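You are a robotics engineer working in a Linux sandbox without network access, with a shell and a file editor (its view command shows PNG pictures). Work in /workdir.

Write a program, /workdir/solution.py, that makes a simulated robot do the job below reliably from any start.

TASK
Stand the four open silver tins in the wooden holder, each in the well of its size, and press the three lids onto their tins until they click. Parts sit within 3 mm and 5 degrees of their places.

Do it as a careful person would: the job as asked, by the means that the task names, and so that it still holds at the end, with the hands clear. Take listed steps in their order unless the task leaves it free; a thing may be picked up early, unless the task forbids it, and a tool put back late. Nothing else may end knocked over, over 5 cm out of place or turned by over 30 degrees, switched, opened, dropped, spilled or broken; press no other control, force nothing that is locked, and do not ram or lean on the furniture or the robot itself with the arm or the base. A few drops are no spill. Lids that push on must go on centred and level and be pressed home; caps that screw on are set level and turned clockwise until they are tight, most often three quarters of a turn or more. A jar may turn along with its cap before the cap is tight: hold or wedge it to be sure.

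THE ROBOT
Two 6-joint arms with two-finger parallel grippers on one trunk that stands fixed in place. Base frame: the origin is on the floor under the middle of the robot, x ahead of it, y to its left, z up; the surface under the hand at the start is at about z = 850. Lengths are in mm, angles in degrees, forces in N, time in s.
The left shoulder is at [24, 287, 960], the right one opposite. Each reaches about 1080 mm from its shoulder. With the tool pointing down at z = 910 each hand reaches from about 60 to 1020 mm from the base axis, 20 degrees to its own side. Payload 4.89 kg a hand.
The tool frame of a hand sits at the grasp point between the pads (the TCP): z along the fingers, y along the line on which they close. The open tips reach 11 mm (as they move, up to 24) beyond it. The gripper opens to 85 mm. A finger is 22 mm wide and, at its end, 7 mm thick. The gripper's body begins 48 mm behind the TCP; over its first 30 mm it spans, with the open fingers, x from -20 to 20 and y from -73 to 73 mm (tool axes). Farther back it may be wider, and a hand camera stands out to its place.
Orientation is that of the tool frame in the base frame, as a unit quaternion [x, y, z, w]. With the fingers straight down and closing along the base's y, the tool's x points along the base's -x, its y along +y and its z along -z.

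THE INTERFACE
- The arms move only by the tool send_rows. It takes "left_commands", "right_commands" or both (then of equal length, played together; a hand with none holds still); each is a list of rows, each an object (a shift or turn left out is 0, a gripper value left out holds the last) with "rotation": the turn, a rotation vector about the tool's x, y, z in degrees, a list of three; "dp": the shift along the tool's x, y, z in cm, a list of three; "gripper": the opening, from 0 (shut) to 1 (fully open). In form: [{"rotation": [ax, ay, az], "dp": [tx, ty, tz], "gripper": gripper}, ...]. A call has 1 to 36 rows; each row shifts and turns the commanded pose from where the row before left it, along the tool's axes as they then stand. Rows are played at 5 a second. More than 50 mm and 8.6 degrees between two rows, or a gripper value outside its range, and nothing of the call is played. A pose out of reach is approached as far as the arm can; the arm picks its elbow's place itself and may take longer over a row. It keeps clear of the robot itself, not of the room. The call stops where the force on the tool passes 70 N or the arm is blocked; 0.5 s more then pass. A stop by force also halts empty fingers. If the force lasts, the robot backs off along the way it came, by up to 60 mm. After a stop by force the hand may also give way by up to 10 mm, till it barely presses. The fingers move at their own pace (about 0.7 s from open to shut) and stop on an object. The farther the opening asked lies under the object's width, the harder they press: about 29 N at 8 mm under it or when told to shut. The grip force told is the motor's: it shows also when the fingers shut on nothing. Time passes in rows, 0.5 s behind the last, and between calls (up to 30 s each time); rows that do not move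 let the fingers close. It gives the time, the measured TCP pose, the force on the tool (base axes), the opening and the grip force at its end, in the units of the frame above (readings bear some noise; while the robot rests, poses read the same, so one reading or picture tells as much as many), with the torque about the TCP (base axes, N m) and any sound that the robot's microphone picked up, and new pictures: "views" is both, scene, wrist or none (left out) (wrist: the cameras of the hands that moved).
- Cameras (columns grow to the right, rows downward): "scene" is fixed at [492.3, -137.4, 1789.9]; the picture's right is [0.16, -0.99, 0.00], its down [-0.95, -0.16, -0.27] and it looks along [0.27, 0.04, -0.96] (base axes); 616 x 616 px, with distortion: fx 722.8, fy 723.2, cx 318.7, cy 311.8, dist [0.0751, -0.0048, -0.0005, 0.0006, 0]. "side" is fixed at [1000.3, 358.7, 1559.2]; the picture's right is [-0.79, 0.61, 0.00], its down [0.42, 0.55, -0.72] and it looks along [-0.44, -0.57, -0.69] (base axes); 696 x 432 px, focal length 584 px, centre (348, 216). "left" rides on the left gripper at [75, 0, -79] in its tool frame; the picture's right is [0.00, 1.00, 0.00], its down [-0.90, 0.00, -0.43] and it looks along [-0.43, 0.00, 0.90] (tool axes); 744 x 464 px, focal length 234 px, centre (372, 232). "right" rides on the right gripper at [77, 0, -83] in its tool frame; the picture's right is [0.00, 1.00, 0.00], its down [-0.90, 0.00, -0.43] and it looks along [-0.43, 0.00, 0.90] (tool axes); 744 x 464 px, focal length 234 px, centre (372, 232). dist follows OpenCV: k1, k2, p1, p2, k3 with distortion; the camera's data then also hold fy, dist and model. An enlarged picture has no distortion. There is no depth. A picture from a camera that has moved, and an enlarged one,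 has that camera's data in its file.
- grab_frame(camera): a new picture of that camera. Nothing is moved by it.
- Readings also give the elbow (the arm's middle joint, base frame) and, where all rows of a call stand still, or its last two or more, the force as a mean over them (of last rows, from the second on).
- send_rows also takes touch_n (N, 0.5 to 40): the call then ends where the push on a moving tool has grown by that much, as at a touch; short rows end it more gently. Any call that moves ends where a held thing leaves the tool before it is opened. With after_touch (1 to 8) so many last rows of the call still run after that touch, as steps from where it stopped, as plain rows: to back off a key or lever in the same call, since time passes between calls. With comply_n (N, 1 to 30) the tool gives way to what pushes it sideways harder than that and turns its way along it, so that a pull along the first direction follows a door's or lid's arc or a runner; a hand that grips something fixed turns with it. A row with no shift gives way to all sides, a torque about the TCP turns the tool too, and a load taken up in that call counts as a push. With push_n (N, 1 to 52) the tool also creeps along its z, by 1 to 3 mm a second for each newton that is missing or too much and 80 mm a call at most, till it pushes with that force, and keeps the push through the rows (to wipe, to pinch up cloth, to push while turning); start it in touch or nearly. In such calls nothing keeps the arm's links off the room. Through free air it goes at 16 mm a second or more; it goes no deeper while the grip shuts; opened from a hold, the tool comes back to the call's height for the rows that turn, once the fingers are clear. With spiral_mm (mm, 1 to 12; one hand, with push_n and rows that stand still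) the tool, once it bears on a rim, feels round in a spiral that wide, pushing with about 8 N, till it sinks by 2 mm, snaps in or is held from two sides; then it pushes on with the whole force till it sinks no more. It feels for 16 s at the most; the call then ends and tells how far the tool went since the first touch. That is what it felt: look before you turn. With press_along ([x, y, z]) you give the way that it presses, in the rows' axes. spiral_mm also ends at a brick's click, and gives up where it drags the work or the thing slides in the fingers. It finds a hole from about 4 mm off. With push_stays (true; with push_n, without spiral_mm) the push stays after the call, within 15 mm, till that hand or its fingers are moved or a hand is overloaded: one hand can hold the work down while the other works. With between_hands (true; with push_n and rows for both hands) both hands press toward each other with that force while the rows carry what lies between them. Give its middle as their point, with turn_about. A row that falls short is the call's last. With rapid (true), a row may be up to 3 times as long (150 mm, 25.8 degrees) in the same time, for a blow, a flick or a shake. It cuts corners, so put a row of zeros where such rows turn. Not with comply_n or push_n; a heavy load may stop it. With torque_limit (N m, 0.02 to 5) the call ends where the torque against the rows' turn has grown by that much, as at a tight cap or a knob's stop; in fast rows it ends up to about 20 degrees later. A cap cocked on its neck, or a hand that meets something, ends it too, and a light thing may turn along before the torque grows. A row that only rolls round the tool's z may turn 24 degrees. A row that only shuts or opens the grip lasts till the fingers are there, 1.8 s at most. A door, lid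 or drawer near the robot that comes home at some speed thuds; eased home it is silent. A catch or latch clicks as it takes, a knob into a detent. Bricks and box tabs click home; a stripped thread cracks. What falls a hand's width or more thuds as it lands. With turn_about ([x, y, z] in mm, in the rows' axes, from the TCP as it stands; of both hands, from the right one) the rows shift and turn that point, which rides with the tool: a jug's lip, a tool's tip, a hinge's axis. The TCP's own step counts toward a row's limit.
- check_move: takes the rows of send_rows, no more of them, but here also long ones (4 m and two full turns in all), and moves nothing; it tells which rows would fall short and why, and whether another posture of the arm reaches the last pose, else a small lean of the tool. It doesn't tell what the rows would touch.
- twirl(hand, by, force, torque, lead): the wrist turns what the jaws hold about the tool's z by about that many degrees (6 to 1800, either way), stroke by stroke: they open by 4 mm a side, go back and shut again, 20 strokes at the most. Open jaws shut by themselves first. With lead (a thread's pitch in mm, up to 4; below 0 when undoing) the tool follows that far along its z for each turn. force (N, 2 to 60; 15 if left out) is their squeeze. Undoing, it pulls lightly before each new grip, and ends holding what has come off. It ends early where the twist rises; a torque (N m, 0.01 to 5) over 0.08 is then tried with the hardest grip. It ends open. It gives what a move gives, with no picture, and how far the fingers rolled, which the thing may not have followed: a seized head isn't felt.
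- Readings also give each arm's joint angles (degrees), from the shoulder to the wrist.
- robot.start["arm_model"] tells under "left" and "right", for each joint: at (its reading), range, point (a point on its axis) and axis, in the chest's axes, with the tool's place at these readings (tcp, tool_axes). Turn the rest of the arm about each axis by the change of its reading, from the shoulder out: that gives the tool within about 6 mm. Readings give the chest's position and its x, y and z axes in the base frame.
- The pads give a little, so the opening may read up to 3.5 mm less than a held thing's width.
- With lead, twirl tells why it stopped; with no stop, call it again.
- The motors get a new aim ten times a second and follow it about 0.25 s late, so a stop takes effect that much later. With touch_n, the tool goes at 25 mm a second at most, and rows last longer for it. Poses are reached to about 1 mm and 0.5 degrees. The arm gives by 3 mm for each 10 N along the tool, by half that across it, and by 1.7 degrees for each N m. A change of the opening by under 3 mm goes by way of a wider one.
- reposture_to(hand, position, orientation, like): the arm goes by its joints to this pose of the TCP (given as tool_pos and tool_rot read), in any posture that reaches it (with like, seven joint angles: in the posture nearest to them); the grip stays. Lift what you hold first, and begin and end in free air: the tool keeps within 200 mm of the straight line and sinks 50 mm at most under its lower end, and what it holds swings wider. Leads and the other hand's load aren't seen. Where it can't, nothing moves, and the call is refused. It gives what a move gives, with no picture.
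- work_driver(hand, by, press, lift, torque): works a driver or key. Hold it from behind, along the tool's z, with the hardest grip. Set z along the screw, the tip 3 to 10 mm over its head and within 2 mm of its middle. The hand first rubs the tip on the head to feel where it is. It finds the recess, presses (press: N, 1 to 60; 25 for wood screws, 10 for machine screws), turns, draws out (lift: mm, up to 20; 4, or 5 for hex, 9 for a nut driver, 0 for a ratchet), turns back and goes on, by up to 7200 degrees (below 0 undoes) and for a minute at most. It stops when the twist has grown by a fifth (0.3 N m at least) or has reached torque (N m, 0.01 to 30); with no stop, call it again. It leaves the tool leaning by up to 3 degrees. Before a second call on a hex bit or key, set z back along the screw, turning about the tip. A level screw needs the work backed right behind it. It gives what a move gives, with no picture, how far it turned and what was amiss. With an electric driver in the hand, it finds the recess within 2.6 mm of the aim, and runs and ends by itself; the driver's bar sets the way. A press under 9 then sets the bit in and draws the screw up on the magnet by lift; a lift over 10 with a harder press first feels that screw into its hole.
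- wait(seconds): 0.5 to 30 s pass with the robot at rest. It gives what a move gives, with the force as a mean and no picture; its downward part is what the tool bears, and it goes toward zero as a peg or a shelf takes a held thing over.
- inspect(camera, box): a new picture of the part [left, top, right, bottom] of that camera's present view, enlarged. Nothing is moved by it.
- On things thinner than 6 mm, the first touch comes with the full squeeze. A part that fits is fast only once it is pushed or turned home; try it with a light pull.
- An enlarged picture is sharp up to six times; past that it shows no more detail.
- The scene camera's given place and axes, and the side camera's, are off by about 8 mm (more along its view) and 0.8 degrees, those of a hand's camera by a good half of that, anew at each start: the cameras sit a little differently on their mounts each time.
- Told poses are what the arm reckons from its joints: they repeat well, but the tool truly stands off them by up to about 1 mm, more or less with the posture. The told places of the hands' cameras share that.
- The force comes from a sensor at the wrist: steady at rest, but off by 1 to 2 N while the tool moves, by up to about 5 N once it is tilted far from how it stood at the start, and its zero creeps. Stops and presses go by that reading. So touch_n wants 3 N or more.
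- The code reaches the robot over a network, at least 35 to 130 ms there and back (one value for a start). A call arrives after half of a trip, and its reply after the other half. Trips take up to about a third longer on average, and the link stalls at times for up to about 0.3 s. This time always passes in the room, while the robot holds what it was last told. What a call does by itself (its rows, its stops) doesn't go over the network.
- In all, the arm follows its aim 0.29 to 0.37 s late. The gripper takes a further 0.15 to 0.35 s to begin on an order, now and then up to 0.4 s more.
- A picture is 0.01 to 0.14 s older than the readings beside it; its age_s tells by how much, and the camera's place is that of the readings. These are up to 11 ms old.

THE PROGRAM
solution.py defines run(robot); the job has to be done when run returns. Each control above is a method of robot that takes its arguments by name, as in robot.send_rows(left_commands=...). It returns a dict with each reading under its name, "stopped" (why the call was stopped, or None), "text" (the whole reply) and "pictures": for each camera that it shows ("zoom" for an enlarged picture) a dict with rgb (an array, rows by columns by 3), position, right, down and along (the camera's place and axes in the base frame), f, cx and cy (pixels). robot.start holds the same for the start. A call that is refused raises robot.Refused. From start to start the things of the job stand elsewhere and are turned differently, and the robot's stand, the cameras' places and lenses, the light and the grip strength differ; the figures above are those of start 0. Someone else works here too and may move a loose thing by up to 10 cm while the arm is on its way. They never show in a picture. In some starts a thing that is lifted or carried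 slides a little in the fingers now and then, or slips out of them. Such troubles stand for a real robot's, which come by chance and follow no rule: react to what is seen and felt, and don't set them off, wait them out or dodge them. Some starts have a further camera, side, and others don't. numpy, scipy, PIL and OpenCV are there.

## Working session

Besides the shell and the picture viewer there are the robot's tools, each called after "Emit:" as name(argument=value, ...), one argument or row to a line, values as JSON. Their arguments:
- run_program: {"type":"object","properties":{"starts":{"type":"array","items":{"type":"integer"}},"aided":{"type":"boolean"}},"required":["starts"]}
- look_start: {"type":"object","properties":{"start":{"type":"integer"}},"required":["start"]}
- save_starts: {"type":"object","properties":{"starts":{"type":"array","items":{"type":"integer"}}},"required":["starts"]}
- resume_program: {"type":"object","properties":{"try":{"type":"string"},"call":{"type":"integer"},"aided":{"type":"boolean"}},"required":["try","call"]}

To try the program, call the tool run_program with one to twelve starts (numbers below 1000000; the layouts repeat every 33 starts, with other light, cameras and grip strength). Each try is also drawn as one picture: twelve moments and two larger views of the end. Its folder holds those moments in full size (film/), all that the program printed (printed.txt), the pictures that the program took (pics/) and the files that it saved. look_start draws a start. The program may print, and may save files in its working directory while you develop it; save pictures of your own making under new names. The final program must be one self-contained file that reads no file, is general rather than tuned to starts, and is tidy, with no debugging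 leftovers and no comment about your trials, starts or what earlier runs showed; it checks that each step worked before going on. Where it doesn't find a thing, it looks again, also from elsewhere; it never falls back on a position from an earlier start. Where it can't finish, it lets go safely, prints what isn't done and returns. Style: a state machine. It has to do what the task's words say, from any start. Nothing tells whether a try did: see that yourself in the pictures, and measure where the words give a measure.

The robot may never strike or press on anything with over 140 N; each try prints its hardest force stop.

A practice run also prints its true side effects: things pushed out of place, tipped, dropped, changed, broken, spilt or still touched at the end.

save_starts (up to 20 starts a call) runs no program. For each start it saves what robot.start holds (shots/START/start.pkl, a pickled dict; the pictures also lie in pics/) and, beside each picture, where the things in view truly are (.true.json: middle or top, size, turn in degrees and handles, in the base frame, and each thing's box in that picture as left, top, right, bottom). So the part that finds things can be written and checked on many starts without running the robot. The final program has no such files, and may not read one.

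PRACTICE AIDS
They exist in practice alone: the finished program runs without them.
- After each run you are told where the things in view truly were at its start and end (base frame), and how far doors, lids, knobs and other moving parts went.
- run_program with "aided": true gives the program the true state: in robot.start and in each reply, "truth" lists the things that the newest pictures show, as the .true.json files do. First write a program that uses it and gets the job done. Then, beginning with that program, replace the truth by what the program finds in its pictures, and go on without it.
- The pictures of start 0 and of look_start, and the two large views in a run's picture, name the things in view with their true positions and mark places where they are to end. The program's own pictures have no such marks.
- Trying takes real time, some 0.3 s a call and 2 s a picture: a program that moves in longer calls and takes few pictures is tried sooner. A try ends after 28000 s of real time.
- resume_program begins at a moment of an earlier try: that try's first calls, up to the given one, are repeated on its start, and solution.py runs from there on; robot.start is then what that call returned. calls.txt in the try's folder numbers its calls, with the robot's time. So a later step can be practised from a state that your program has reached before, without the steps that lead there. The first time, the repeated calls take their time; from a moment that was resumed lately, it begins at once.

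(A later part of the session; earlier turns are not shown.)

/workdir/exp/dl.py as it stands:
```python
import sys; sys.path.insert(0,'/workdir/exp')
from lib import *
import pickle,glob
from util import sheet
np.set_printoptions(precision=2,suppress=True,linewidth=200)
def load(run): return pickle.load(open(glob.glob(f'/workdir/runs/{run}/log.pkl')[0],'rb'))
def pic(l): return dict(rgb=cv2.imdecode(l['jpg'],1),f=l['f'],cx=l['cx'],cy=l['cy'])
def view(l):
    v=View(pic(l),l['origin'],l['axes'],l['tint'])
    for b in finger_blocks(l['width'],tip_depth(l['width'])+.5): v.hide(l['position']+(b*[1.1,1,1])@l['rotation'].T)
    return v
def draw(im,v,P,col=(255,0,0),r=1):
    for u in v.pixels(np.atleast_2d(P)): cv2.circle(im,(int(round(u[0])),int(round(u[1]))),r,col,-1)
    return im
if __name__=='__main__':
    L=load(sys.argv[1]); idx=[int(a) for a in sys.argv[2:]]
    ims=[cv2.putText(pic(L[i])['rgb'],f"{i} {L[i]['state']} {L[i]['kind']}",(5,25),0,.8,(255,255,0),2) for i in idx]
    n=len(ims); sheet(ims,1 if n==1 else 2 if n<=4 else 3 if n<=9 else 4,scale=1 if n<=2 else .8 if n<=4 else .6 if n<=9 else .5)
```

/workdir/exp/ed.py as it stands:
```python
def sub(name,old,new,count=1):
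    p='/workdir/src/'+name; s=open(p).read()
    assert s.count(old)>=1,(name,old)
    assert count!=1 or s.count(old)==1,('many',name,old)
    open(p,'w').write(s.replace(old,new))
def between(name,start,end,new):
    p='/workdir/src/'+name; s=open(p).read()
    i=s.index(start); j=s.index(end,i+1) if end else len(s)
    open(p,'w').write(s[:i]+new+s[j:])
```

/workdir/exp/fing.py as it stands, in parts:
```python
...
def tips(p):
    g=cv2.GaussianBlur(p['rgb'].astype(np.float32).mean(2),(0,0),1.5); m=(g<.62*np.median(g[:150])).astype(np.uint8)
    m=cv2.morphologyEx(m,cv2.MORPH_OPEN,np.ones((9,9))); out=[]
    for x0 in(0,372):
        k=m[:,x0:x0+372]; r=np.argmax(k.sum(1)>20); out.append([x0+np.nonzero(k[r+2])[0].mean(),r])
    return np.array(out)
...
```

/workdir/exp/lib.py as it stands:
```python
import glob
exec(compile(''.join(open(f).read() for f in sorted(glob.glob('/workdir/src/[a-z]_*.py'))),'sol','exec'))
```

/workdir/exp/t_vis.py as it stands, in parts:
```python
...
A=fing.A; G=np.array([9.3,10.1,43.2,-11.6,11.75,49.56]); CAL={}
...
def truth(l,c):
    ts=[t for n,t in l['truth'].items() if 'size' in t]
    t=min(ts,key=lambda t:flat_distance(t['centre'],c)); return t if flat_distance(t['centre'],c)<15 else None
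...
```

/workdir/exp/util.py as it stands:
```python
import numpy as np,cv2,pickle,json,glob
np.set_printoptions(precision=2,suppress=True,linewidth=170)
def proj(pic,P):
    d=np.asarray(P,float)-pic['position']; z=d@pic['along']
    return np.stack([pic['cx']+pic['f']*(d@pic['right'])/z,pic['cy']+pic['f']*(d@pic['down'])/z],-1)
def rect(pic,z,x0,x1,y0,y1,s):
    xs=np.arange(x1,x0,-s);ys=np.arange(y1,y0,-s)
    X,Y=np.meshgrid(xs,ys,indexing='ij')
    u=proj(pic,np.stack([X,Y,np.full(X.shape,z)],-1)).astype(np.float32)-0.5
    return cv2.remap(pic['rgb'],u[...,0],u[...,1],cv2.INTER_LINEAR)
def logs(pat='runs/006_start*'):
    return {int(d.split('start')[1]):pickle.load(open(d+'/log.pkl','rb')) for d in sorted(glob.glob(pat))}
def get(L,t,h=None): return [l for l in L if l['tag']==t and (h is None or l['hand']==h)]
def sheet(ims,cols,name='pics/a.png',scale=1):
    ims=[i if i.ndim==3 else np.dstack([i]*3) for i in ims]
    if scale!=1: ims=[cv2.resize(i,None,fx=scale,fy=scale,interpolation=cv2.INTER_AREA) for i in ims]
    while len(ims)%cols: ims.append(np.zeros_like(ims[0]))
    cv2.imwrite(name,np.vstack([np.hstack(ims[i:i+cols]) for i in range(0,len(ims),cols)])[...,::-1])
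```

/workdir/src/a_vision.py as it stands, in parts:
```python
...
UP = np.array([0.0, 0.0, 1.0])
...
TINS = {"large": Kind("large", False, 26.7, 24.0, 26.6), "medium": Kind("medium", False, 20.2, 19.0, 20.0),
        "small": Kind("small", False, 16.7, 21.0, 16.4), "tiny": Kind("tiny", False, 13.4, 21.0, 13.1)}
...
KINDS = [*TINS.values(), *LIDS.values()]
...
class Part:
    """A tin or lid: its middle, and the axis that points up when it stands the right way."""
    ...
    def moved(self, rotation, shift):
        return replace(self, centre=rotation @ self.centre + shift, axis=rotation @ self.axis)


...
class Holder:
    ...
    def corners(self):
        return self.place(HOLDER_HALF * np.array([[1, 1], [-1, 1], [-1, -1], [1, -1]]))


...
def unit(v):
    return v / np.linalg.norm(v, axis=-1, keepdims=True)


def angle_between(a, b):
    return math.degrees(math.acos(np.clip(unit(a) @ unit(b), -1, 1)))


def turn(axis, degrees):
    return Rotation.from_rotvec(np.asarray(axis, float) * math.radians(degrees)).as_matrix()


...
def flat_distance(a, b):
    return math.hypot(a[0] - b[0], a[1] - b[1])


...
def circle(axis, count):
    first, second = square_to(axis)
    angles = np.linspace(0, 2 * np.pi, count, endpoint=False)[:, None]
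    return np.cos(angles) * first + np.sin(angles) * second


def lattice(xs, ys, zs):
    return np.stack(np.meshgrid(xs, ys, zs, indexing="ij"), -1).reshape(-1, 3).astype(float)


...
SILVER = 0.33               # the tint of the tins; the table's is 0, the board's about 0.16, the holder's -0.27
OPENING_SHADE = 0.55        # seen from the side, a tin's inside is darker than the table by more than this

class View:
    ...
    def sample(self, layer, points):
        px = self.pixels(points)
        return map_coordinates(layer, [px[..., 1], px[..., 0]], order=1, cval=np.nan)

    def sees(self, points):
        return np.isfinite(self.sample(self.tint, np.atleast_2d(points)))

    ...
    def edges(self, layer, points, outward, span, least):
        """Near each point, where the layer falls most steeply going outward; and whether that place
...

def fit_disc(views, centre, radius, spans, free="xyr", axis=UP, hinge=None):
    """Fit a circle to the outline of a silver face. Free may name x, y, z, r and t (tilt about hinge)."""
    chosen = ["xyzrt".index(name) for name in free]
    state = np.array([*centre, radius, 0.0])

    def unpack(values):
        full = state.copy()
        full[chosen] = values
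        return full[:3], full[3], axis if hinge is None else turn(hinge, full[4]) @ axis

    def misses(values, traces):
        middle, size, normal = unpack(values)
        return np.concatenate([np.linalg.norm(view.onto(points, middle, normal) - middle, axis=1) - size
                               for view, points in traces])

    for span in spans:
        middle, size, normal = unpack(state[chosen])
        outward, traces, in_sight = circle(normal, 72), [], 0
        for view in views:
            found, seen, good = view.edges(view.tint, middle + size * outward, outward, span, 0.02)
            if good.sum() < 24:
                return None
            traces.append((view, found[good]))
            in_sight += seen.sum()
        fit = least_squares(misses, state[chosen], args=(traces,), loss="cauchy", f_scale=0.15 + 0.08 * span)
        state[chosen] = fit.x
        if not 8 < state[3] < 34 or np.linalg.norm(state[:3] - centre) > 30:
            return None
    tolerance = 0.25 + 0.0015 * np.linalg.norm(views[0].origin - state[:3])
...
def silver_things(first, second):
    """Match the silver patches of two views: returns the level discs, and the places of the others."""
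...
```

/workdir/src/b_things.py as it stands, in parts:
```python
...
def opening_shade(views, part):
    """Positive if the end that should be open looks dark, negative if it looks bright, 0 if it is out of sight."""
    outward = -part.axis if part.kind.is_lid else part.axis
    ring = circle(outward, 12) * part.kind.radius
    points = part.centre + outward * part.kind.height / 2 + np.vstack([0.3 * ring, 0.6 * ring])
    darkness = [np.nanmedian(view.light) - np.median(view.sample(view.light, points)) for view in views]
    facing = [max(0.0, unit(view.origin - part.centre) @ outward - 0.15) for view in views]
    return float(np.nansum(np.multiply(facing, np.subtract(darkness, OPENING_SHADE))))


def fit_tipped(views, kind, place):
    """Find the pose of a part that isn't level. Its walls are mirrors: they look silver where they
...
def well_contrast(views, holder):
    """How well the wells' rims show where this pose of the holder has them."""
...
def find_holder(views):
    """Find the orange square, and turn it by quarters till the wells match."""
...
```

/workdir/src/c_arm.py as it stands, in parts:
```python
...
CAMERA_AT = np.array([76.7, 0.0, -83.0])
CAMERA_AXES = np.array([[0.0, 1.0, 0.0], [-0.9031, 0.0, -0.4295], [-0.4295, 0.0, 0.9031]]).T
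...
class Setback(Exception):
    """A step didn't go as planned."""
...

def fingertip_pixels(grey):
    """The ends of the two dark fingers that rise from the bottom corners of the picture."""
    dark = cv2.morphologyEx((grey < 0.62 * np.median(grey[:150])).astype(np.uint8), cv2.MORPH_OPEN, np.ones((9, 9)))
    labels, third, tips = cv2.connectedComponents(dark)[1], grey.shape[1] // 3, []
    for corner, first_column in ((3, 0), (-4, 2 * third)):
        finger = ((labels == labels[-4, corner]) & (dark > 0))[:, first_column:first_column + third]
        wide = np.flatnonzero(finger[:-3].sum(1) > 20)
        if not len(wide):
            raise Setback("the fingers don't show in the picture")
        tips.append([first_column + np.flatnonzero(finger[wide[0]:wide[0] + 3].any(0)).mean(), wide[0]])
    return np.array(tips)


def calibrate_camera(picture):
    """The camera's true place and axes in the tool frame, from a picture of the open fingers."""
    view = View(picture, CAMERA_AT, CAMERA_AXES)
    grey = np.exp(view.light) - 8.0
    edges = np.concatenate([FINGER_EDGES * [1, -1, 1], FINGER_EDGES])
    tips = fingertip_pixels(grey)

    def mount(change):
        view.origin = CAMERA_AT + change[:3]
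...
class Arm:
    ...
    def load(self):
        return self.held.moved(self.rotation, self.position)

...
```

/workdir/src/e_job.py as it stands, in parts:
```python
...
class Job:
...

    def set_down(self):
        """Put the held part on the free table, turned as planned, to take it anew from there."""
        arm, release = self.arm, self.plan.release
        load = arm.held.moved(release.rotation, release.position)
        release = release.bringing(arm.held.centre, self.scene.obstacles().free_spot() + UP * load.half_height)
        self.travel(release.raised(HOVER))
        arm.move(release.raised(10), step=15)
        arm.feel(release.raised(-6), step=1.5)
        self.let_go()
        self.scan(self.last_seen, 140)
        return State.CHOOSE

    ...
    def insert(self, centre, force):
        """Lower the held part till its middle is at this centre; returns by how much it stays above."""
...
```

View /workdir/pics/a.png

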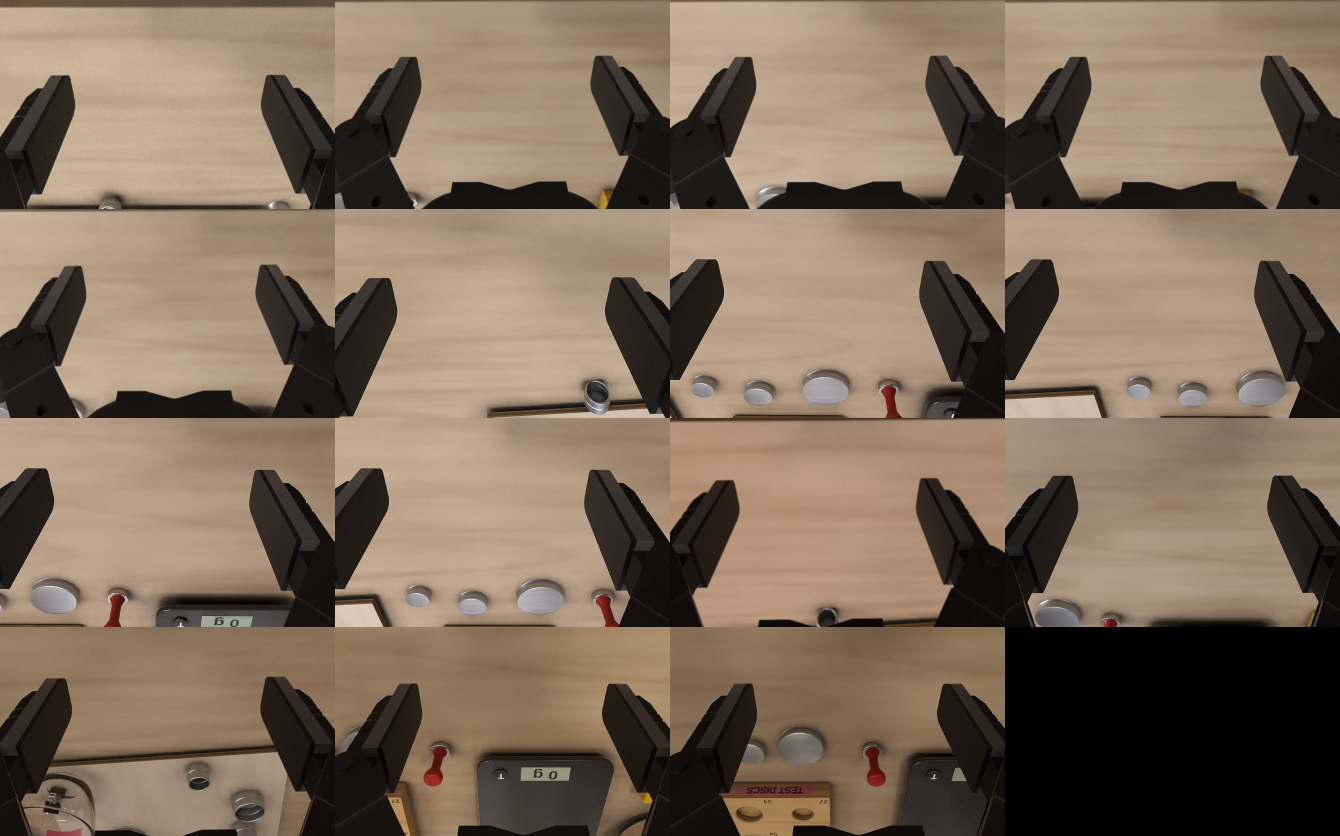

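```bash
cd /workdir && python3 - <<'E'
import sys; sys.path.insert(0,'exp')
from ed import *
between('c_arm.py','def fingertip_pixels','def calibrate_camera','''def fingertip_pixels(grey):
    """The ends of the two dark fingers that reach up into the picture from its sides."""
    dark = cv2.morphologyEx((grey < 0.62 * np.median(grey[:150])).astype(np.uint8), cv2.MORPH_OPEN, np.ones((9, 9)))
    labels, (height, width), tips = cv2.connectedComponents(dark)[1], grey.shape, []
    for columns in (np.arange(width // 3), width - 1 - np.arange(width // 3)):
        at_border = np.bincount(labels[height // 3:height * 3 // 4, columns[:width // 8]].ravel(), minlength=2)
        finger = labels[:, columns] == 1 + at_border[1:].argmax()
        wide = np.flatnonzero(finger.sum(1) > 20)
        if not len(wide):
            raise Setback("the fingers don't show in the picture")
        tips.append([columns[finger[wide[0]:wide[0] + 3].any(0)].mean(), wide[0]])
    return np.array(tips)


''')
sub('b_things.py','''    darkness = [np.nanmedian(view.light) - np.median(view.sample(view.light, points)) for view in views]
    facing = [max(0.0, unit(view.origin - part.centre) @ outward - 0.15) for view in views]
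    return float(np.nansum(np.multiply(facing, np.subtract(darkness, OPENING_SHADE))))
''','''    darkness = np.array([np.nanmedian(view.light) - np.median(view.sample(view.light, points)) for view in views])
    facing = np.array([max(0.0, unit(view.origin - part.centre) @ outward - 0.15) for view in views])
    return float(np.nansum(facing * (darkness - OPENING_SHADE + 0.3 * outward[2])))
''')
sub('a_vision.py','OPENING_SHADE = 0.55        #','OPENING_SHADE = 0.72        #')
E
python3 - <<'E'
import sys; sys.path.insert(0,'exp')
from dl import *
for r in ('008_start0','008_start17','008_start9','007_start29'):
    L=load(r)
    for l in L:
        if l['state']=='cal':
            try:
                o,ax,t=calibrate_camera(pic(l)); print(r,l['hand'],o-CAMERA_AT,np.degrees(Rotation.from_matrix(CAMERA_AXES.T@ax).as_rotvec()),round(t,3))
            except Setback as e: print(r,l['hand'],e)
E
```

```text
008_start0 right [ 6.64 -0.61  3.09] [0.44 0.16 0.08] -0.285
008_start0 left [  6.35  -1.66 -10.36] [0.47 0.04 0.34] -0.298
008_start0 left [  6.33  -1.61 -10.32] [0.48 0.03 0.36] -0.289
008_start0 left [  6.26  -1.7  -10.39] [0.52 0.04 0.34] -0.305
008_start0 left [  6.32  -1.58 -10.34] [0.48 0.02 0.36] -0.3
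008_start17 right [-3.55 -0.7  12.87] [0.02 0.57 0.03] -0.284
008_start17 left [-5.45  6.43  4.11] [ 0.01  0.13 -0.39] -0.283
008_start17 left [-5.54  6.49  4.11] [ 0.06  0.11 -0.38] -0.284
008_start17 left [-5.49  6.44  4.14] [ 0.02  0.12 -0.39] -0.311
008_start17 left [-5.53  6.51  4.12] [ 0.05  0.11 -0.38] -0.282
008_start9 right [ 4.6  4.4 -5.4] [0.82 0.27 0.52] -0.375
008_start9 left [-0.58 -0.24  2.39] [-0.15  0.03  0.01] -0.279
007_start29 right [-2.88  0.65  0.98] [-0.29  0.06  0.4 ] -0.398
007_start29 left [ 2.   -5.44 -3.17] [ 0.22  0.3  -0.11] -0.431
007_start29 left [ 2.05 -5.37 -3.07] [ 0.18  0.28 -0.09] -0.432
```

```bash
cd /workdir && python3 - <<'E'
import sys; sys.path.insert(0,'exp')
from dl import *
ims=[]
for r in ('007_start29','008_start9'):
    L=load(r)
    for i,l in enumerate(L):
        if l['state']=='pick' and l.get('held') is not None and L[i+1]['state'] in('seat','cap'):
            print(r,i,l['kind'])
            for j in(i,i+1):
                im=pic(L[j])['rgb'][:, 130:-130].copy(); ims.append(cv2.putText(im,f"{j} {L[j]['kind']}",(5,25),0,.8,(255,255,0),2))
sheet(ims[:24],6,scale=.5)
E
```

```text
007_start29 12 large tin
007_start29 19 medium tin
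007_start29 26 small tin
007_start29 33 tiny tin
007_start29 40 large lid
007_start29 47 small lid
007_start29 54 tiny lid
008_start9 11 large tin
008_start9 18 medium tin
008_start9 26 medium tin
008_start9 34 medium tin
008_start9 47 small tin
008_start9 73 medium tin
008_start9 128 large lid
008_start9 135 small lid
```

View /workdir/pics/a.png

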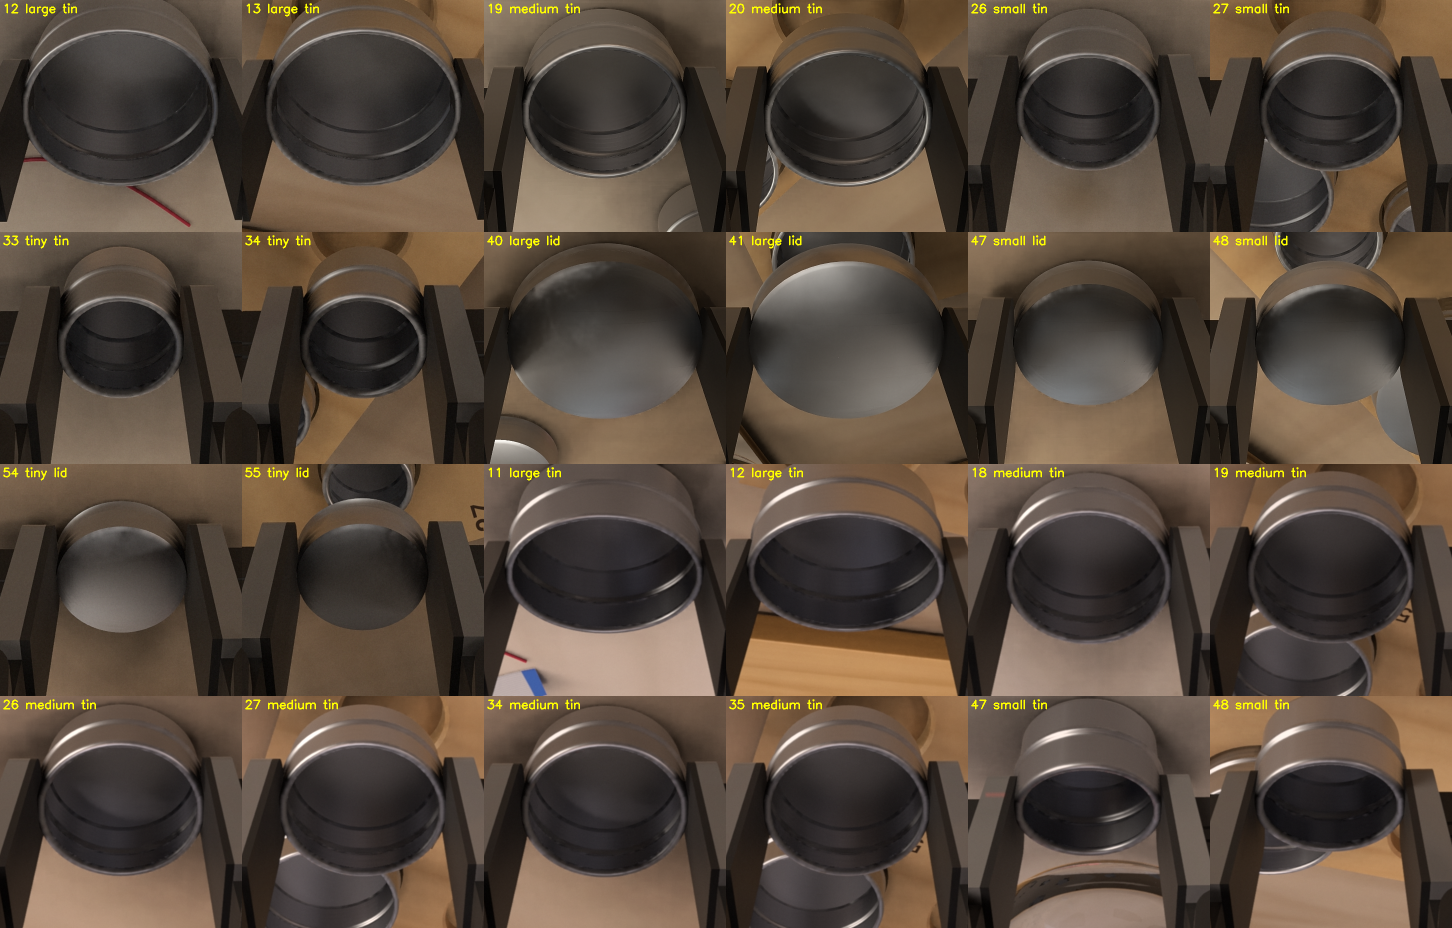

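```bash
cd /workdir && python3 - <<'E'
import sys; sys.path.insert(0,'exp')
from ed import *
sub('a_vision.py','''def fit_disc(views, centre, radius, spans, free="xyr", axis=UP, hinge=None):
    """Fit a circle to the outline of a silver face. Free may name x, y, z, r and t (tilt about hinge)."""
''','''def fit_disc(views, centre, radius, spans, free="xyr", axis=UP, hinge=None, shaded=False):
    """Fit a circle to the outline of a silver face or, if shaded, to that of a tin's dark inside.
    Free may name x, y, z, r and t (the tilt about the hinge)."""
''')
sub('a_vision.py','''            found, seen, good = view.edges(view.tint, middle + size * outward, outward, span, 0.02)
''','''            layer, least = (-view.light, 0.15) if shaded else (view.tint, 0.02)
            found, seen, good = view.edges(layer, middle + size * outward, outward, span, least)
''')
E
cat > exp/t8.py <<'E'
import sys; sys.path.insert(0,'exp')
from dl import *
K={str(k):k for k in KINDS}
for r in sys.argv[1:]:
    L=load(r)
    for i,l in enumerate(L):
        if l['state']=='pick' and l.get('held') is not None and L[i+1]['state'] in('seat','cap'):
            k=K[l['kind']]; out=[]
            for j in(i,i+1):
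                m=L[j]; v=view(m); load_=Part(k,*l['held']).moved(m['rotation'],m['position'])
                d=fit_disc([v],load_.top,k.face_radius if k.is_lid else k.radius-1.5,(2.5,1.0),axis=load_.axis,shaded=not k.is_lid)
                out.append(d and (d.centre-load_.top,round(d.radius,2),round(d.share,2)))
            d=fit_disc([v],load_.top,out[0][1],(6,3,1.5,1.0),'xyzt',load_.axis,m['rotation'][:,1],shaded=not k.is_lid)
            d0=fit_disc([view(l)],Part(k,*l['held']).moved(l['rotation'],l['position']).top,out[0][1],(6,3,1.5,1.0),'xyzt',UP,l['rotation'][:,1],shaded=not k.is_lid)
            print(r,i,k,*out,d and (d.centre-load_.top,round(angle_between(d.axis,UP),1),round(d.share,2)),d0 and round(angle_between(d0.axis,UP),1))
E
python3 exp/t8.py 007_start29 008_start9 | sed 's/np.float64//g; s/array//g'
```

```text
007_start29 12 large tin (([-0.44, -0.51,  0.  ]), (25.29), 0.87) (([-0.04, -0.78,  0.  ]), (25.24), 0.88) (([ 0.31, -0.63, -0.55]), 0.4, 0.87) 1.9
007_start29 19 medium tin (([-0.43, -0.03,  0.  ]), (18.38), 0.84) (([ 1.07, -1.38,  0.  ]), (19.01), 0.69) (([ 1.09, -1.02,  0.13]), 2.5, 0.87) 2.6
007_start29 26 small tin (([-0.19, -0.09,  0.  ]), (14.42), 0.77) (([-0.09, -0.57,  0.  ]), (14.67), 0.77) (([ 0.02, -0.48, -0.26]), 3.4, 0.85) 3.2
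007_start29 33 tiny tin (([0.44, 0.06, 0.  ]), (11.66), 0.88) (([ 0.15, -0.71,  0.  ]), (11.6), 0.81) (([ 1.42,  0.1 , -2.05]), 2.0, 0.83) 3.4
007_start29 40 large lid (([-0.14,  0.06,  0.  ]), (27.17), 1.0) (([-0.2 ,  0.01,  0.  ]), (27.17), 1.0) (([-0.13, -0.02, -0.12]), 0.0, 1.0) 0.1
007_start29 47 small lid (([-0.03, -0.02,  0.  ]), (16.99), 1.0) (([-0.11, -0.05,  0.  ]), (16.95), 0.92) (([ 0.46, -0.5 , -0.98]), 0.7, 0.92) 0.1
007_start29 54 tiny lid (([0.37, 0.08, 0.  ]), (13.82), 0.94) (([0.15, 0.29, 0.  ]), (13.71), 0.94) (([ 0.36,  0.85, -0.78]), 0.3, 0.92) 0.0
008_start9 11 large tin (([ 0.53, -0.28,  0.  ]), (24.7), 0.8) (([ 0.56, -0.25,  0.  ]), (24.78), 0.71) (([ 2.42,  0.77, -1.58]), 1.8, 0.77) 1.0
008_start9 18 medium tin (([ 0.1 , -0.43,  0.  ]), (18.39), 0.84) (([ 0.32, -0.48,  0.  ]), (18.47), 0.73) (([ 2.22,  0.57, -2.94]), 3.1, 0.83) 0.5
008_start9 26 medium tin (([ 0.51, -0.13,  0.  ]), (18.38), 0.89) (([ 0.51, -0.31,  0.  ]), (18.43), 0.82) (([ 2.52,  0.74, -2.99]), 3.0, 0.88) 0.9
008_start9 34 medium tin (([ 0.59, -0.03,  0.  ]), (18.37), 0.89) (([ 0.84, -0.36,  0.  ]), (18.6), 0.78) (([ 0.67, -0.24,  0.05]), 1.1, 0.79) 1.4
008_start9 47 small tin (([ 0.33, -0.14,  0.  ]), (14.59), 0.65) (([0.68, 0.27, 0.  ]), (14.52), 0.76) (([ 3.39,  1.1 , -2.3 ]), 1.2, 0.86) 4.2
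008_start9 73 medium tin (([-0.48,  0.24,  0.  ]), (18.88), 0.63) (([-0.38, -0.23,  0.  ]), (18.39), 0.89) (([ 0.72, -2.17, -2.06]), 0.2, 0.89) 4.4
008_start9 128 large lid (([0.33, 0.33, 0.  ]), (26.89), 1.0) (([0.6 , 0.18, 0.  ]), (26.88), 0.98) (([ 0.2 , -0.07,  0.39]), 0.5, 0.98) 0.4
008_start9 135 small lid (([-0.14,  0.06,  0.  ]), (16.99), 0.98) (([-0.16,  0.06,  0.  ]), (16.93), 1.0) (([-0.02, -0.01, -0.18]), 0.2, 1.0) 0.2
```

```bash
cd /workdir && cat > exp/t9.py <<'E'
import sys; sys.path.insert(0,'exp')
from dl import *
N={'large tin':'large silver tin','medium tin':'silver disc tin','small tin':'small silver tin','tiny tin':'tiny silver tin','large lid':'large silver lid','small lid':'small silver lid','tiny lid':'tiny silver lid'}
for r in sys.argv[1:]:
    L=load(r)
    for i,l in enumerate(L):
        if l['state']=='pick' and l.get('held') is not None and i+1<len(L) and L[i+1]['state'] in('seat','cap'):
            o=[]
            for m in (l,L[i+1]):
                t=m['truth'][N[l['kind']]]; o.append((m['rotation'].T@(t['centre']-m['position']),t['tilt']))
            print(r,i,l['kind'],l['held'][0],*o,'slide',o[1][0]-o[0][0])
E
python3 exp/t9.py 007_start29 008_start9| sed 's/np.float64//g; s/array//g'; grep -n -A12 "seat medium" runs/007_start29/dev.txt | cut -c1-220; cat runs/007_start29/printed.txt
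```

```text
007_start29 12 large tin [-0.4  0.  19. ] (([-0.06,  0.79, 19.01]), 0) (([-0.14,  0.28, 18.5 ]), 0) slide [-0.08 -0.51 -0.51]
007_start29 19 medium tin [ 0.15  0.   24.4 ] (([-0.23,  0.77, 24.9 ]), 0) (([ 0.03,  0.18, 22.1 ]), 0) slide [ 0.26 -0.59 -2.8 ]
007_start29 26 small tin [-0.07  0.   23.5 ] (([-0.74,  1.1 , 24.49]), 0) (([-0.66,  0.41, 25.  ]), 1) slide [ 0.07 -0.69  0.51]
007_start29 33 tiny tin [ 0.42  0.   24.1 ] (([ 0.77,  0.2 , 23.6 ]), 0) (([ 1.  ,  0.99, 24.9 ]), 0) slide [0.23 0.79 1.3 ]
007_start29 40 large lid [ 0.44  0.   17.5 ] (([ 0.02, -0.16, 17.5 ]), 0) (([ 0.65,  0.61, 18.1 ]), 0) slide [0.63 0.77 0.6 ]
007_start29 47 small lid [ 0.42  0.   20.3 ] (([ 0.1 ,  0.44, 20.3 ]), 0) (([-0.2 , -0.09, 20.6 ]), 0) slide [-0.31 -0.52  0.3 ]
007_start29 54 tiny lid [-0.06  0.   20.9 ] (([ 0.18,  0.24, 20.9 ]), 0) (([-0.9 ,  0.87, 21.3 ]), 0) slide [-1.08  0.63  0.4 ]
008_start9 11 large tin [ 7.69  0.   19.55] (([ 6.98,  0.33, 19.75]), 0) (([ 6.74,  0.36, 20.23]), 1) slide [-0.24  0.03  0.48]
008_start9 18 medium tin [-0.23  0.   23.8 ] (([-1.01, -0.36, 24.29]), 0) (([-0.59,  0.42, 23.9 ]), 1) slide [ 0.41  0.78 -0.4 ]
008_start9 26 medium tin [-0.35  0.   23.9 ] (([-1.08,  0.07, 24.4 ]), 0) (([-1.52,  0.35, 23.5 ]), 0) slide [-0.44  0.28 -0.9 ]
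008_start9 34 medium tin [ 0.49  0.   24.3 ] (([-0.84,  0.21, 24.8 ]), 0) (([-0.99,  0.53, 25.2 ]), 0) slide [-0.14  0.32  0.4 ]
008_start9 47 small tin [ 8.52  0.   24.18] (([ 7.5 ,  0.29, 23.96]), 0) (([ 7.98,  0.51, 24.45]), 0) slide [0.48 0.22 0.49]
008_start9 73 medium tin [ 6.36  0.   24.67] (([ 5.5 ,  0.24, 25.33]), 0) (([ 5.38,  0.48, 24.84]), 0) slide [-0.12  0.24 -0.49]
008_start9 128 large lid [ 7.7   0.   18.39] (([ 6.28,  0.68, 18.8 ]), 0) (([ 6.77,  0.53, 18.45]), 0) slide [ 0.49 -0.15 -0.35]
008_start9 135 small lid [-0.91  0.   20.2 ] (([-1.82,  0.05, 20.19]), 0) (([-1.53,  0.58, 20.5 ]), 0) slide [0.3  0.53 0.31]
54:== seat medium tin t=86.7 n=56
55-   look 20 left [811.   79.8 941.1]
56-   disc (array([ 1.3, -1.5,  0. ]), 'r 20.21/19.50 sh 0.98 tilt 0.4', array([812. ,  78.3, 926.2]))
57-   disc (array([-0.4,  0.3,  3.1]), 'r 19.50/19.50 sh 1.00 tilt 0.3', array([810.3,  80.1, 929.3]))
58-   look 21 left [811.   79.8 941.1]
59-   holder (array([773.1,  45.4, 872. ]), np.float64(-0.52))
60-   call 63 left {'touch_n': 4.0} [809.6, 80.9, 894.7] F [0.4, 0.1, 1.2] w 39.5  stopped in row 16 (left hand): the force on the tool changed by as much as was asked; the commanded pose now lies on the row's line, as f
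61-   call 64 left {} [809.6, 80.9, 894.7] F [0.7, 0.0, 0.9] w 48.7   []
62-== verify medium tin t=101.3 n=65
63-   look 22 left [810.2  80.7 953. ]
64-   disc (array([ 0.2, -0.5,  0. ]), 'r 19.80/20.00 sh 1.00 tilt 0.0', array([809.6,  80.6, 882.5]))
65-== choose medium tin t=103.4 n=67
66-== locate small tin t=103.4 n=67
All four tins stand in their wells, and the lids are on. t 334.6
```

```bash
cd /workdir && cat > exp/t10.py <<'E'
import sys; sys.path.insert(0,'exp')
from dl import *
import time
K={str(k):k for k in KINDS}
def band(part):
    outward=circle(part.axis,60)
    return part.top+outward[:,None]*(part.kind.radius+np.linspace(-4.5,.5,15))[None,:,None]
def pattern(v,m,P,lid):
    W=m['position']+P@m['rotation'].T
    s=np.diff(v.sample(v.tint*4 if lid else v.light,W),axis=-1)
    return np.tanh(np.nan_to_num(s)/.15).reshape(*s.shape[:-2],-1)
for r in sys.argv[1:]:
    L=load(r)
    for i,l in enumerate(L):
        if l['state']=='pick' and l.get('held') is not None and L[i+1]['state'] in('seat','cap'):
            k=K[l['kind']]; m=L[i+1]; p=Part(k,*l['held']); P=band(p); t0=time.time()
            a=pattern(view(l),l,P,k.is_lid); v=view(m)
            S=lattice(np.arange(-7,7.1,.5),[0],np.arange(-7,7.1,.5)); best=[]
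            for t in range(-8,9,2):
                Q=(P-p.centre)@turn([0,1,0],t).T+p.centre
                b=pattern(v,m,Q[None]+S[:,None,None],k.is_lid); c=b@a/np.linalg.norm(b,axis=1)/np.linalg.norm(a)
                best.append((c.max(),t,S[c.argmax()]))
                if t==0: z=c[len(S)//2]; b0=best[-1]
            b=max(best,key=lambda b:b[0])
            print(r,i,k,'zero %.2f'%z,'notilt %.2f'%b0[0],b0[2],'best %.2f'%b[0],b[1],b[2],'%.1fs'%(time.time()-t0))
E
python3 exp/t10.py 007_start29 008_start9
```

```text
007_start29 12 large tin zero 0.78 notilt 0.78 [0. 0. 0.] best 0.78 0 [0. 0. 0.] 0.6s
007_start29 19 medium tin zero 0.06 notilt 0.63 [ 0.5  0.  -3.5] best 0.63 0 [ 0.5  0.  -3.5] 0.5s
007_start29 26 small tin zero 0.84 notilt 0.84 [0. 0. 0.] best 0.84 0 [0. 0. 0.] 0.5s
007_start29 33 tiny tin zero 0.69 notilt 0.69 [0. 0. 0.] best 0.70 -2 [-1.5  0.   1.5] 0.5s
007_start29 40 large lid zero 0.87 notilt 0.87 [0. 0. 0.] best 0.87 0 [0. 0. 0.] 0.6s
007_start29 47 small lid zero 0.74 notilt 0.74 [-0.5  0.   0.5] best 0.74 0 [-0.5  0.   0.5] 0.6s
007_start29 54 tiny lid zero 0.64 notilt 0.64 [0. 0. 0.] best 0.64 2 [ 1.  0. -1.] 0.6s
008_start9 11 large tin zero 0.76 notilt 0.76 [0. 0. 0.] best 0.76 0 [0. 0. 0.] 0.7s
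008_start9 18 medium tin zero 0.79 notilt 0.79 [0. 0. 0.] best 0.79 0 [0. 0. 0.] 0.7s
008_start9 26 medium tin zero 0.78 notilt 0.78 [0. 0. 0.] best 0.78 0 [0. 0. 0.] 0.7s
008_start9 34 medium tin zero 0.76 notilt 0.76 [0. 0. 0.] best 0.76 0 [0. 0. 0.] 0.7s
008_start9 47 small tin zero 0.63 notilt 0.63 [0. 0. 0.] best 0.63 0 [0. 0. 0.] 0.7s
008_start9 73 medium tin zero 0.59 notilt 0.59 [0. 0. 0.] best 0.59 0 [0. 0. 0.] 0.7s
008_start9 128 large lid zero 0.87 notilt 0.88 [-0.5  0.   0.5] best 0.88 0 [-0.5  0.   0.5] 0.7s
008_start9 135 small lid zero 0.74 notilt 0.74 [0. 0. 0.] best 0.74 0 [0. 0. 0.] 0.7s
```

```bash
cd /workdir && cat > exp/t11.py <<'E'
import sys; sys.path.insert(0,'exp')
from dl import *
for r in sys.argv[1:]:
    L=load(r); i=0
    while i<len(L)-1:
        if L[i]['state'] in('survey','locate','search','recover','inspect','set_down') and L[i+1]['state']==L[i]['state']:
            V=[view(L[i]),view(L[i+1])]; H=find_holder(V)
            if H: print(r,i,L[i]['state'],H.centre,round(H.yaw,1),[round(well_contrast(V,replace(H,yaw=H.yaw+90*k)),2) for k in range(4)],[int(v.sees(H.corners()).sum()) for v in V])
            i+=2
        else: i+=1
E
python3 exp/t11.py 007_start29 008_start9 2>&1 | grep -v Warn | head -40
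```

```text
007_start29 3 survey [777.03  46.51 872.  ] -0.4 [0.33, 0.14, 0.15, 0.15] [3, 3]
007_start29 5 survey [775.5   43.76 872.  ] -0.4 [0.5, 0.12, 0.14, 0.18] [4, 4]
007_start29 58 inspect [775.98  45.81 872.  ] -1.1 [0.39, 0.16, 0.21, 0.24] [4, 4]
008_start9 2 survey [873.99  44.54 872.  ] -0.5 [0.27, 0.09, 0.11, 0.11] [4, 3]
008_start9 4 survey [875.23  43.2  872.  ] -0.2 [0.51, 0.13, 0.14, 0.18] [3, 4]
008_start9 15 locate [870.  33. 872.] -180.0 [0.18, 0.15, 0.16, 0.18] [2, 2]
008_start9 39 locate [874.  31. 872.] -180.0 [0.22, 0.15, 0.16, 0.2] [3, 3]
008_start9 42 recover [873.11  44.94 872.  ] -0.6 [0.41, 0.15, 0.16, 0.16] [3, 3]
008_start9 103 recover [873.97  42.95 872.  ] 0.1 [0.69, 0.27, 0.37, 0.3] [2, 2]
008_start9 111 recover [874.21  42.91 872.  ] 0.1 [0.68, 0.27, 0.38, 0.3] [2, 2]
008_start9 119 recover [874.02  42.93 872.  ] 0.2 [0.68, 0.26, 0.39, 0.31] [2, 2]
008_start9 123 recover [873.96  42.81 872.  ] 0.0 [0.67, 0.26, 0.38, 0.3] [2, 2]
008_start9 139 inspect [873.75  44.47 872.  ] -0.0 [0.58, 0.24, 0.22, 0.25] [4, 4]
```

```bash
cd /workdir && cat > exp/t12.py <<'E'
import sys; sys.path.insert(0,'exp')
from dl import *
import time
def scans(L):
    i=0
    while i<len(L)-1:
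        if L[i]['state'] in('survey','locate','search','recover','inspect','set_down') and L[i+1]['state']==L[i]['state']:
            yield i,[view(L[i]),view(L[i+1])]; i+=2
        else: i+=1
if __name__=='__main__':
  for r in sys.argv[1:]:
    L=load(r); n=0
    for i,V in scans(L):
        if L[i]['state']=='recover' or n>9 and L[i]['state']=='locate': continue
        n+=1
        D,O=silver_things(*V); T=L[i+1]['truth']; out=[]; t0=time.time()
        for o in O:
            t=min([t for t in T.values() if 'size' in t],key=lambda t:flat_distance(t['centre'],o)) if T else None; t=t if t and flat_distance(t['centre'],o)<20 else None
            out.append((o[:2].round().astype(int).tolist(),t and t['name'][:12],round(float(fit_tipped(V,TINS['tiny'],o).misfit),2)))
        print(r,i,L[i]['state'],'%.1fs'%(time.time()-t0),out)
E
python3 exp/t12.py 007_start29 008_start9 2>&1 | grep -v Warn | cut -c1-420
cat > /tmp/t7.py <<'E'
import sys; sys.path.insert(0,'exp')
from t_vis import *
for s,L in A.items():
    for h in('right','left'):
        a,b=get(L,'survey0',h)[0],get(L,'survey1',h)[0]; V=[view(s,a),view(s,b)]
        D,O=silver_things(*V); out=[]
        for o in O:
            t=truth(b,o); out.append((o[:2].round().astype(int).tolist(),t and t['name'][:12],round(float(fit_tipped(V,TINS['tiny'],o).misfit),2)))
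        print(s,h,out)
E
python3 /tmp/t7.py quat | cut -c1-420
```

```text
007_start29 3 survey 4.9s [([960, -473], None, 0.36), ([934, -431], None, 0.52), ([961, -427], None, 0.57), ([914, -479], None, 0.49), ([970, -411], None, 0.59), ([829, -465], None, 0.45), ([911, -289], None, 0.42), ([915, -443], None, 0.53), ([883, 137], None, 0.87), ([716, -401], 'small binder', 0.44), ([926, -309], None, 0.46), ([966, -496], None, 0.44), ([998, -485], None, 0.48), ([936, -323], None, 0.55), ([911,
007_start29 5 survey 0.5s [([889, 225], None, 0.29), ([886, 138], 'blue binder ', 0.81)]
007_start29 7 survey 1.4s [([774, 228], None, 0.49), ([803, 219], None, 0.4), ([668, 242], None, 0.64), ([810, 214], None, 0.38), ([882, 220], None, 0.61)]
007_start29 9 locate 2.7s [([831, -468], None, 0.57), ([902, -431], None, 0.51), ([929, -303], None, 0.53), ([903, -310], None, 0.42), ([916, -288], None, 0.5), ([970, -373], None, 0.54), ([944, -336], None, 0.61), ([924, -338], None, 0.6), ([765, -505], None, 0.59), ([775, -509], None, 0.58)]
007_start29 16 locate 0.0s []
007_start29 23 locate 1.1s [([920, -307], None, 0.39), ([910, -324], None, 0.27), ([936, -332], None, 0.38), ([949, -352], None, 0.35)]
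007_start29 30 locate 0.0s []
007_start29 37 locate 0.0s []
007_start29 44 locate 0.3s [([795, 13], 'large silver', 0.16)]
007_start29 51 locate 0.6s [([834, 96], None, 0.22), ([847, 100], None, 0.26)]
007_start29 58 inspect 0.3s [([879, 134], 'blue binder ', 0.74)]
008_start9 2 survey 1.9s [([929, -138], 'small silver', 0.11), ([1017, -489], None, 0.4), ([1032, -462], None, 0.63), ([928, -472], None, 0.57), ([723, -261], 'tiny silver ', -0.02), ([1026, -511], None, 0.39), ([988, -475], None, 0.39)]
008_start9 4 survey 1.2s [([887, -207], None, 0.12), ([924, 241], None, 0.57), ([952, 231], None, 0.58), ([984, 139], 'blue binder ', 0.89)]
008_start9 6 survey 1.1s [([758, 226], None, 0.42), ([789, 219], None, 0.42), ([808, 216], None, 0.4), ([825, 213], None, 0.37)]
008_start9 8 locate 1.5s [([987, -448], None, 0.46), ([1007, -288], None, 0.34), ([1001, -444], None, 0.5), ([925, -455], None, 0.38), ([1036, -308], None, 0.69)]
008_start9 15 locate 0.0s []
008_start9 21 set_down 0.0s []
008_start9 23 locate 0.0s []
008_start9 29 set_down 0.0s []
008_start9 31 locate 0.0s []
008_start9 37 set_down 0.3s [([700, 84], None, 0.22)]
008_start9 58 set_down 0.3s [([541, 109], 'tiny silver ', 0.04)]
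008_start9 63 set_down 0.3s [([537, 115], 'tiny silver ', 0.06)]
008_start9 68 set_down 0.3s [([534, 116], 'tiny silver ', 0.04)]
008_start9 139 inspect 1.4s [([930, 225], None, 0.3), ([908, 227], None, 0.46), ([876, 232], None, 0.56), ([985, 223], None, 0.51), ([980, 138], 'blue binder ', 0.99)]
0 right [([717, -332], 'tiny silver ', 0.18)]
0 left [([944, -241], None, 0.72), ([981, 87], 'blue binder ', 0.24), ([950, 177], None, 0.51)]
14 right [([965, -188], None, 0.22), ([883, -370], None, 0.5), ([979, -205], None, 0.35)]
14 left [([939, 325], None, 0.42), ([961, -189], None, 0.19), ([934, 237], 'blue binder ', 0.78), ([963, -199], None, 0.13), ([874, 309], None, 0.52)]
15 right []
15 left [([984, 88], 'blue binder ', 0.32)]
17 right [([878, -316], None, 0.54), ([958, -137], None, 0.16), ([675, -144], 'tiny silver ', 0.08), ([962, -337], None, 0.15)]
17 left [([929, 286], 'blue binder ', 0.8), ([934, 372], None, 0.68)]
22 right [([963, -291], None, 0.26), ([924, 132], None, 0.74)]
22 left [([891, 238], None, 0.57), ([936, 223], None, 0.39), ([828, 268], None, 0.69), ([933, 137], 'blue binder ', 0.72), ([860, 308], None, 0.63), ([871, 324], None, 0.72), ([818, 303], None, 0.7), ([831, 333], None, 0.69), ([822, 271], None, 0.72)]
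9 right [([930, -137], 'small silver', 0.09), ([724, -261], 'tiny silver ', 0.04), ([979, 140], None, 0.14)]
9 left [([866, -187], None, 0.57), ([977, 137], 'blue binder ', 0.13), ([962, 278], None, 0.7), ([928, 263], None, 0.69), ([912, 221], None, 0.59)]
```

```bash
cd /workdir && grep -A14 "== cap" runs/008_start9/dev.txt runs/007_start29/dev.txt -h | grep -v "look" | cut -c1-170; grep -h -A2 "== press" runs/008_start9/dev.txt runs/007_start29/dev.txt | cut -c1-170
```

```text
== cap large lid t=608.6 n=381
   disc (array([ 0.2, -0.1,  0. ]), 'r 26.88/26.89 sh 0.98 tilt 0.2', array([911.1,   7.3, 933.8]))
   disc (array([-0.4,  0.9,  0. ]), 'r 26.56/26.60 sh 1.00 tilt 0.0', array([909.6,   7.7, 887.5]))
   call 388 right {'touch_n': 4.0} [911.3, 8.4, 904.9] F [0.2, 0.0, 1.3] w 56.0  stopped in row 16 (right hand): the force on the tool change []
   call 389 right {'touch_n': 14} [911.0, 8.4, 900.2] F [-0.7, -0.4, 13.0] w 56.4 snap  []
   call 390 right {} [910.9, 8.6, 899.5] F [-0.2, -0.1, 0.4] w 65.7   []
== verify large lid t=627.3 n=391
   disc (array([-0.6,  0.6,  0. ]), 'r 27.10/27.40 sh 1.00 tilt 0.0', array([909.3,   7.4, 888.5]))
== press large lid t=628.9 n=393
   call 396 right {'touch_n': 30} [914.0, 9.4, 914.7] F [-1.2, -0.4, 3.3] w 0.0  stopped in row 33 (right hand): the force on the tool change []
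== choose large lid t=642.4 n=397
== locate small lid t=642.4 n=397
--
== cap small lid t=662.6 n=409
   disc (array([-0., -0.,  0.]), 'r 16.93/16.99 sh 1.00 tilt 0.4', array([839. ,   6.9, 930.3]))
   disc (array([ 0.6, -0.5,  0. ]), 'r 16.38/16.40 sh 0.95 tilt 0.0', array([838.6,   6.3, 884.5]))
   call 416 left {'touch_n': 4.0} [838.2, 6.9, 902.4] F [-0.1, -0.4, 1.7] w 35.6  stopped in row 15 (left hand): the force on the tool changed []
   call 417 left {'touch_n': 14} [838.4, 7.1, 898.1] F [-1.2, 0.8, 13.8] w 36.0 snap  []
   call 418 left {} [838.3, 7.1, 898.6] F [0.1, 0.0, 0.1] w 45.2   []
== verify small lid t=681.2 n=419
   disc (array([ 0.9, -0.1,  0. ]), 'r 17.09/17.20 sh 0.96 tilt 0.0', array([838.8,   6.7, 885.5]))
== press small lid t=682.8 n=421
   call 424 left {'touch_n': 30} [848.8, 3.6, 909.8] F [-0.7, 0.2, 3.8] w 0.0  stopped in row 29 (left hand): the force on the tool changed []
== choose small lid t=694.5 n=425
== inspect small lid t=694.5 n=425
--
== cap large lid t=183.1 n=121
   disc (array([-0.1,  0. ,  0. ]), 'r 27.17/27.17 sh 1.00 tilt 0.1', array([809.8,   7.4, 932.6]))
   disc (array([-2. ,  1.3,  0. ]), 'r 26.69/26.60 sh 0.94 tilt 0.0', array([808.4,   8.3, 887.5]))
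   call 128 left {'touch_n': 4.0} [808.3, 8.5, 902.7] F [0.6, -0.2, 1.6] w 56.0  stopped in row 15 (left hand): the force on the tool changed by as much as was asked; the
   call 129 left {'push_n': 22, 'spiral_mm': 4} [808.4, 7.9, 901.3] F [0.6, 3.1, 7.8] w 56.0   [[0.1, -0.5, -0.8]]
   call 130 left {} [808.3, 7.9, 901.6] F [0.2, -0.1, 0.2] w 65.2 snap  []
== verify large lid t=214.8 n=131
   disc (array([-1.6,  0.7,  0. ]), 'r 27.52/27.40 sh 0.96 tilt 0.0', array([808.8,   7.8, 888.5]))
== choose large lid t=216.1 n=133
== locate small lid t=216.1 n=133
--
== cap small lid t=228.4 n=143
   disc (array([-0.1, -0. ,  0. ]), 'r 16.95/16.99 sh 0.92 tilt 0.0', array([738.5,   7.4, 930.3]))
   disc (array([-2.3,  3.6,  0. ]), 'r 16.29/16.40 sh 1.00 tilt 0.0', array([736.1,  11.1, 884.5]))
   call 150 left {'touch_n': 4.0} [736.3, 10.5, 902.5] F [0.7, 0.4, 1.3] w 35.6  stopped in row 14 (left hand): the force on the tool changed by as much as was asked; the
   call 151 left {'push_n': 22, 'spiral_mm': 4} [736.8, 9.4, 901.4] F [-0.3, 5.5, 6.9] w 35.6   [[0.3, -1.1, -0.2]]
   call 152 left {} [736.9, 9.6, 901.0] F [0.4, -0.1, 0.5] w 44.8   []
== verify small lid t=259.5 n=153
   disc (array([-1.5,  2.6,  0. ]), 'r 17.21/17.20 sh 1.00 tilt 0.0', array([736.9,  10.1, 885.5]))
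== press small lid t=261.2 n=155
   call 158 left {'touch_n': 32} [737.5, 9.9, 909.2] F [0.0, 0.1, 4.2] w 0.0 snap stopped in row 29 (left hand): the force on the tool changed by as much as was asked; th
== choose small lid t=273.3 n=159
== locate tiny lid t=273.3 n=159
--
== cap tiny lid t=291.5 n=171
   disc (array([-0., -0.,  0.]), 'r 13.71/13.82 sh 0.94 tilt 0.3', array([739.7,  80.2, 930.4]))
   disc (array([0.1, 3.5, 0. ]), 'r 12.99/13.10 sh 1.00 tilt 0.0', array([739. ,  83. , 884.5]))
   call 178 right {'touch_n': 4.0} [739.3, 82.1, 902.8] F [-0.4, -0.4, 1.3] w 29.1  stopped in row 16 (right hand): the force on the tool changed by as much as was asked;
   call 179 right {'push_n': 22, 'spiral_mm': 4} [738.6, 81.9, 901.9] F [5.1, 1.8, 8.5] w 29.1   [[-0.7, -0.2, -0.5]]
   call 180 right {} [738.9, 82.0, 902.4] F [-0.2, 0.0, -0.3] w 38.4 snap  []
== verify tiny lid t=324.7 n=181
   disc (array([1.2, 3.8, 0. ]), 'r 13.94/13.90 sh 1.00 tilt 0.0', array([740. ,  83.3, 885.5]))
== choose tiny lid t=327.0 n=183
== inspect tiny lid t=327.0 n=183
== press large lid t=628.9 n=393
   call 396 right {'touch_n': 30} [914.0, 9.4, 914.7] F [-1.2, -0.4, 3.3] w 0.0  stopped in row 33 (right hand): the force on the tool change []
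== choose large lid t=642.4 n=397
--
== press small lid t=682.8 n=421
   call 424 left {'touch_n': 30} [848.8, 3.6, 909.8] F [-0.7, 0.2, 3.8] w 0.0  stopped in row 29 (left hand): the force on the tool changed []
== choose small lid t=694.5 n=425
--
== press small lid t=261.2 n=155
   call 158 left {'touch_n': 32} [737.5, 9.9, 909.2] F [0.0, 0.1, 4.2] w 0.0 snap stopped in row 29 (left hand): the force on the tool changed by as much as was asked; th
== choose small lid t=273.3 n=159
```

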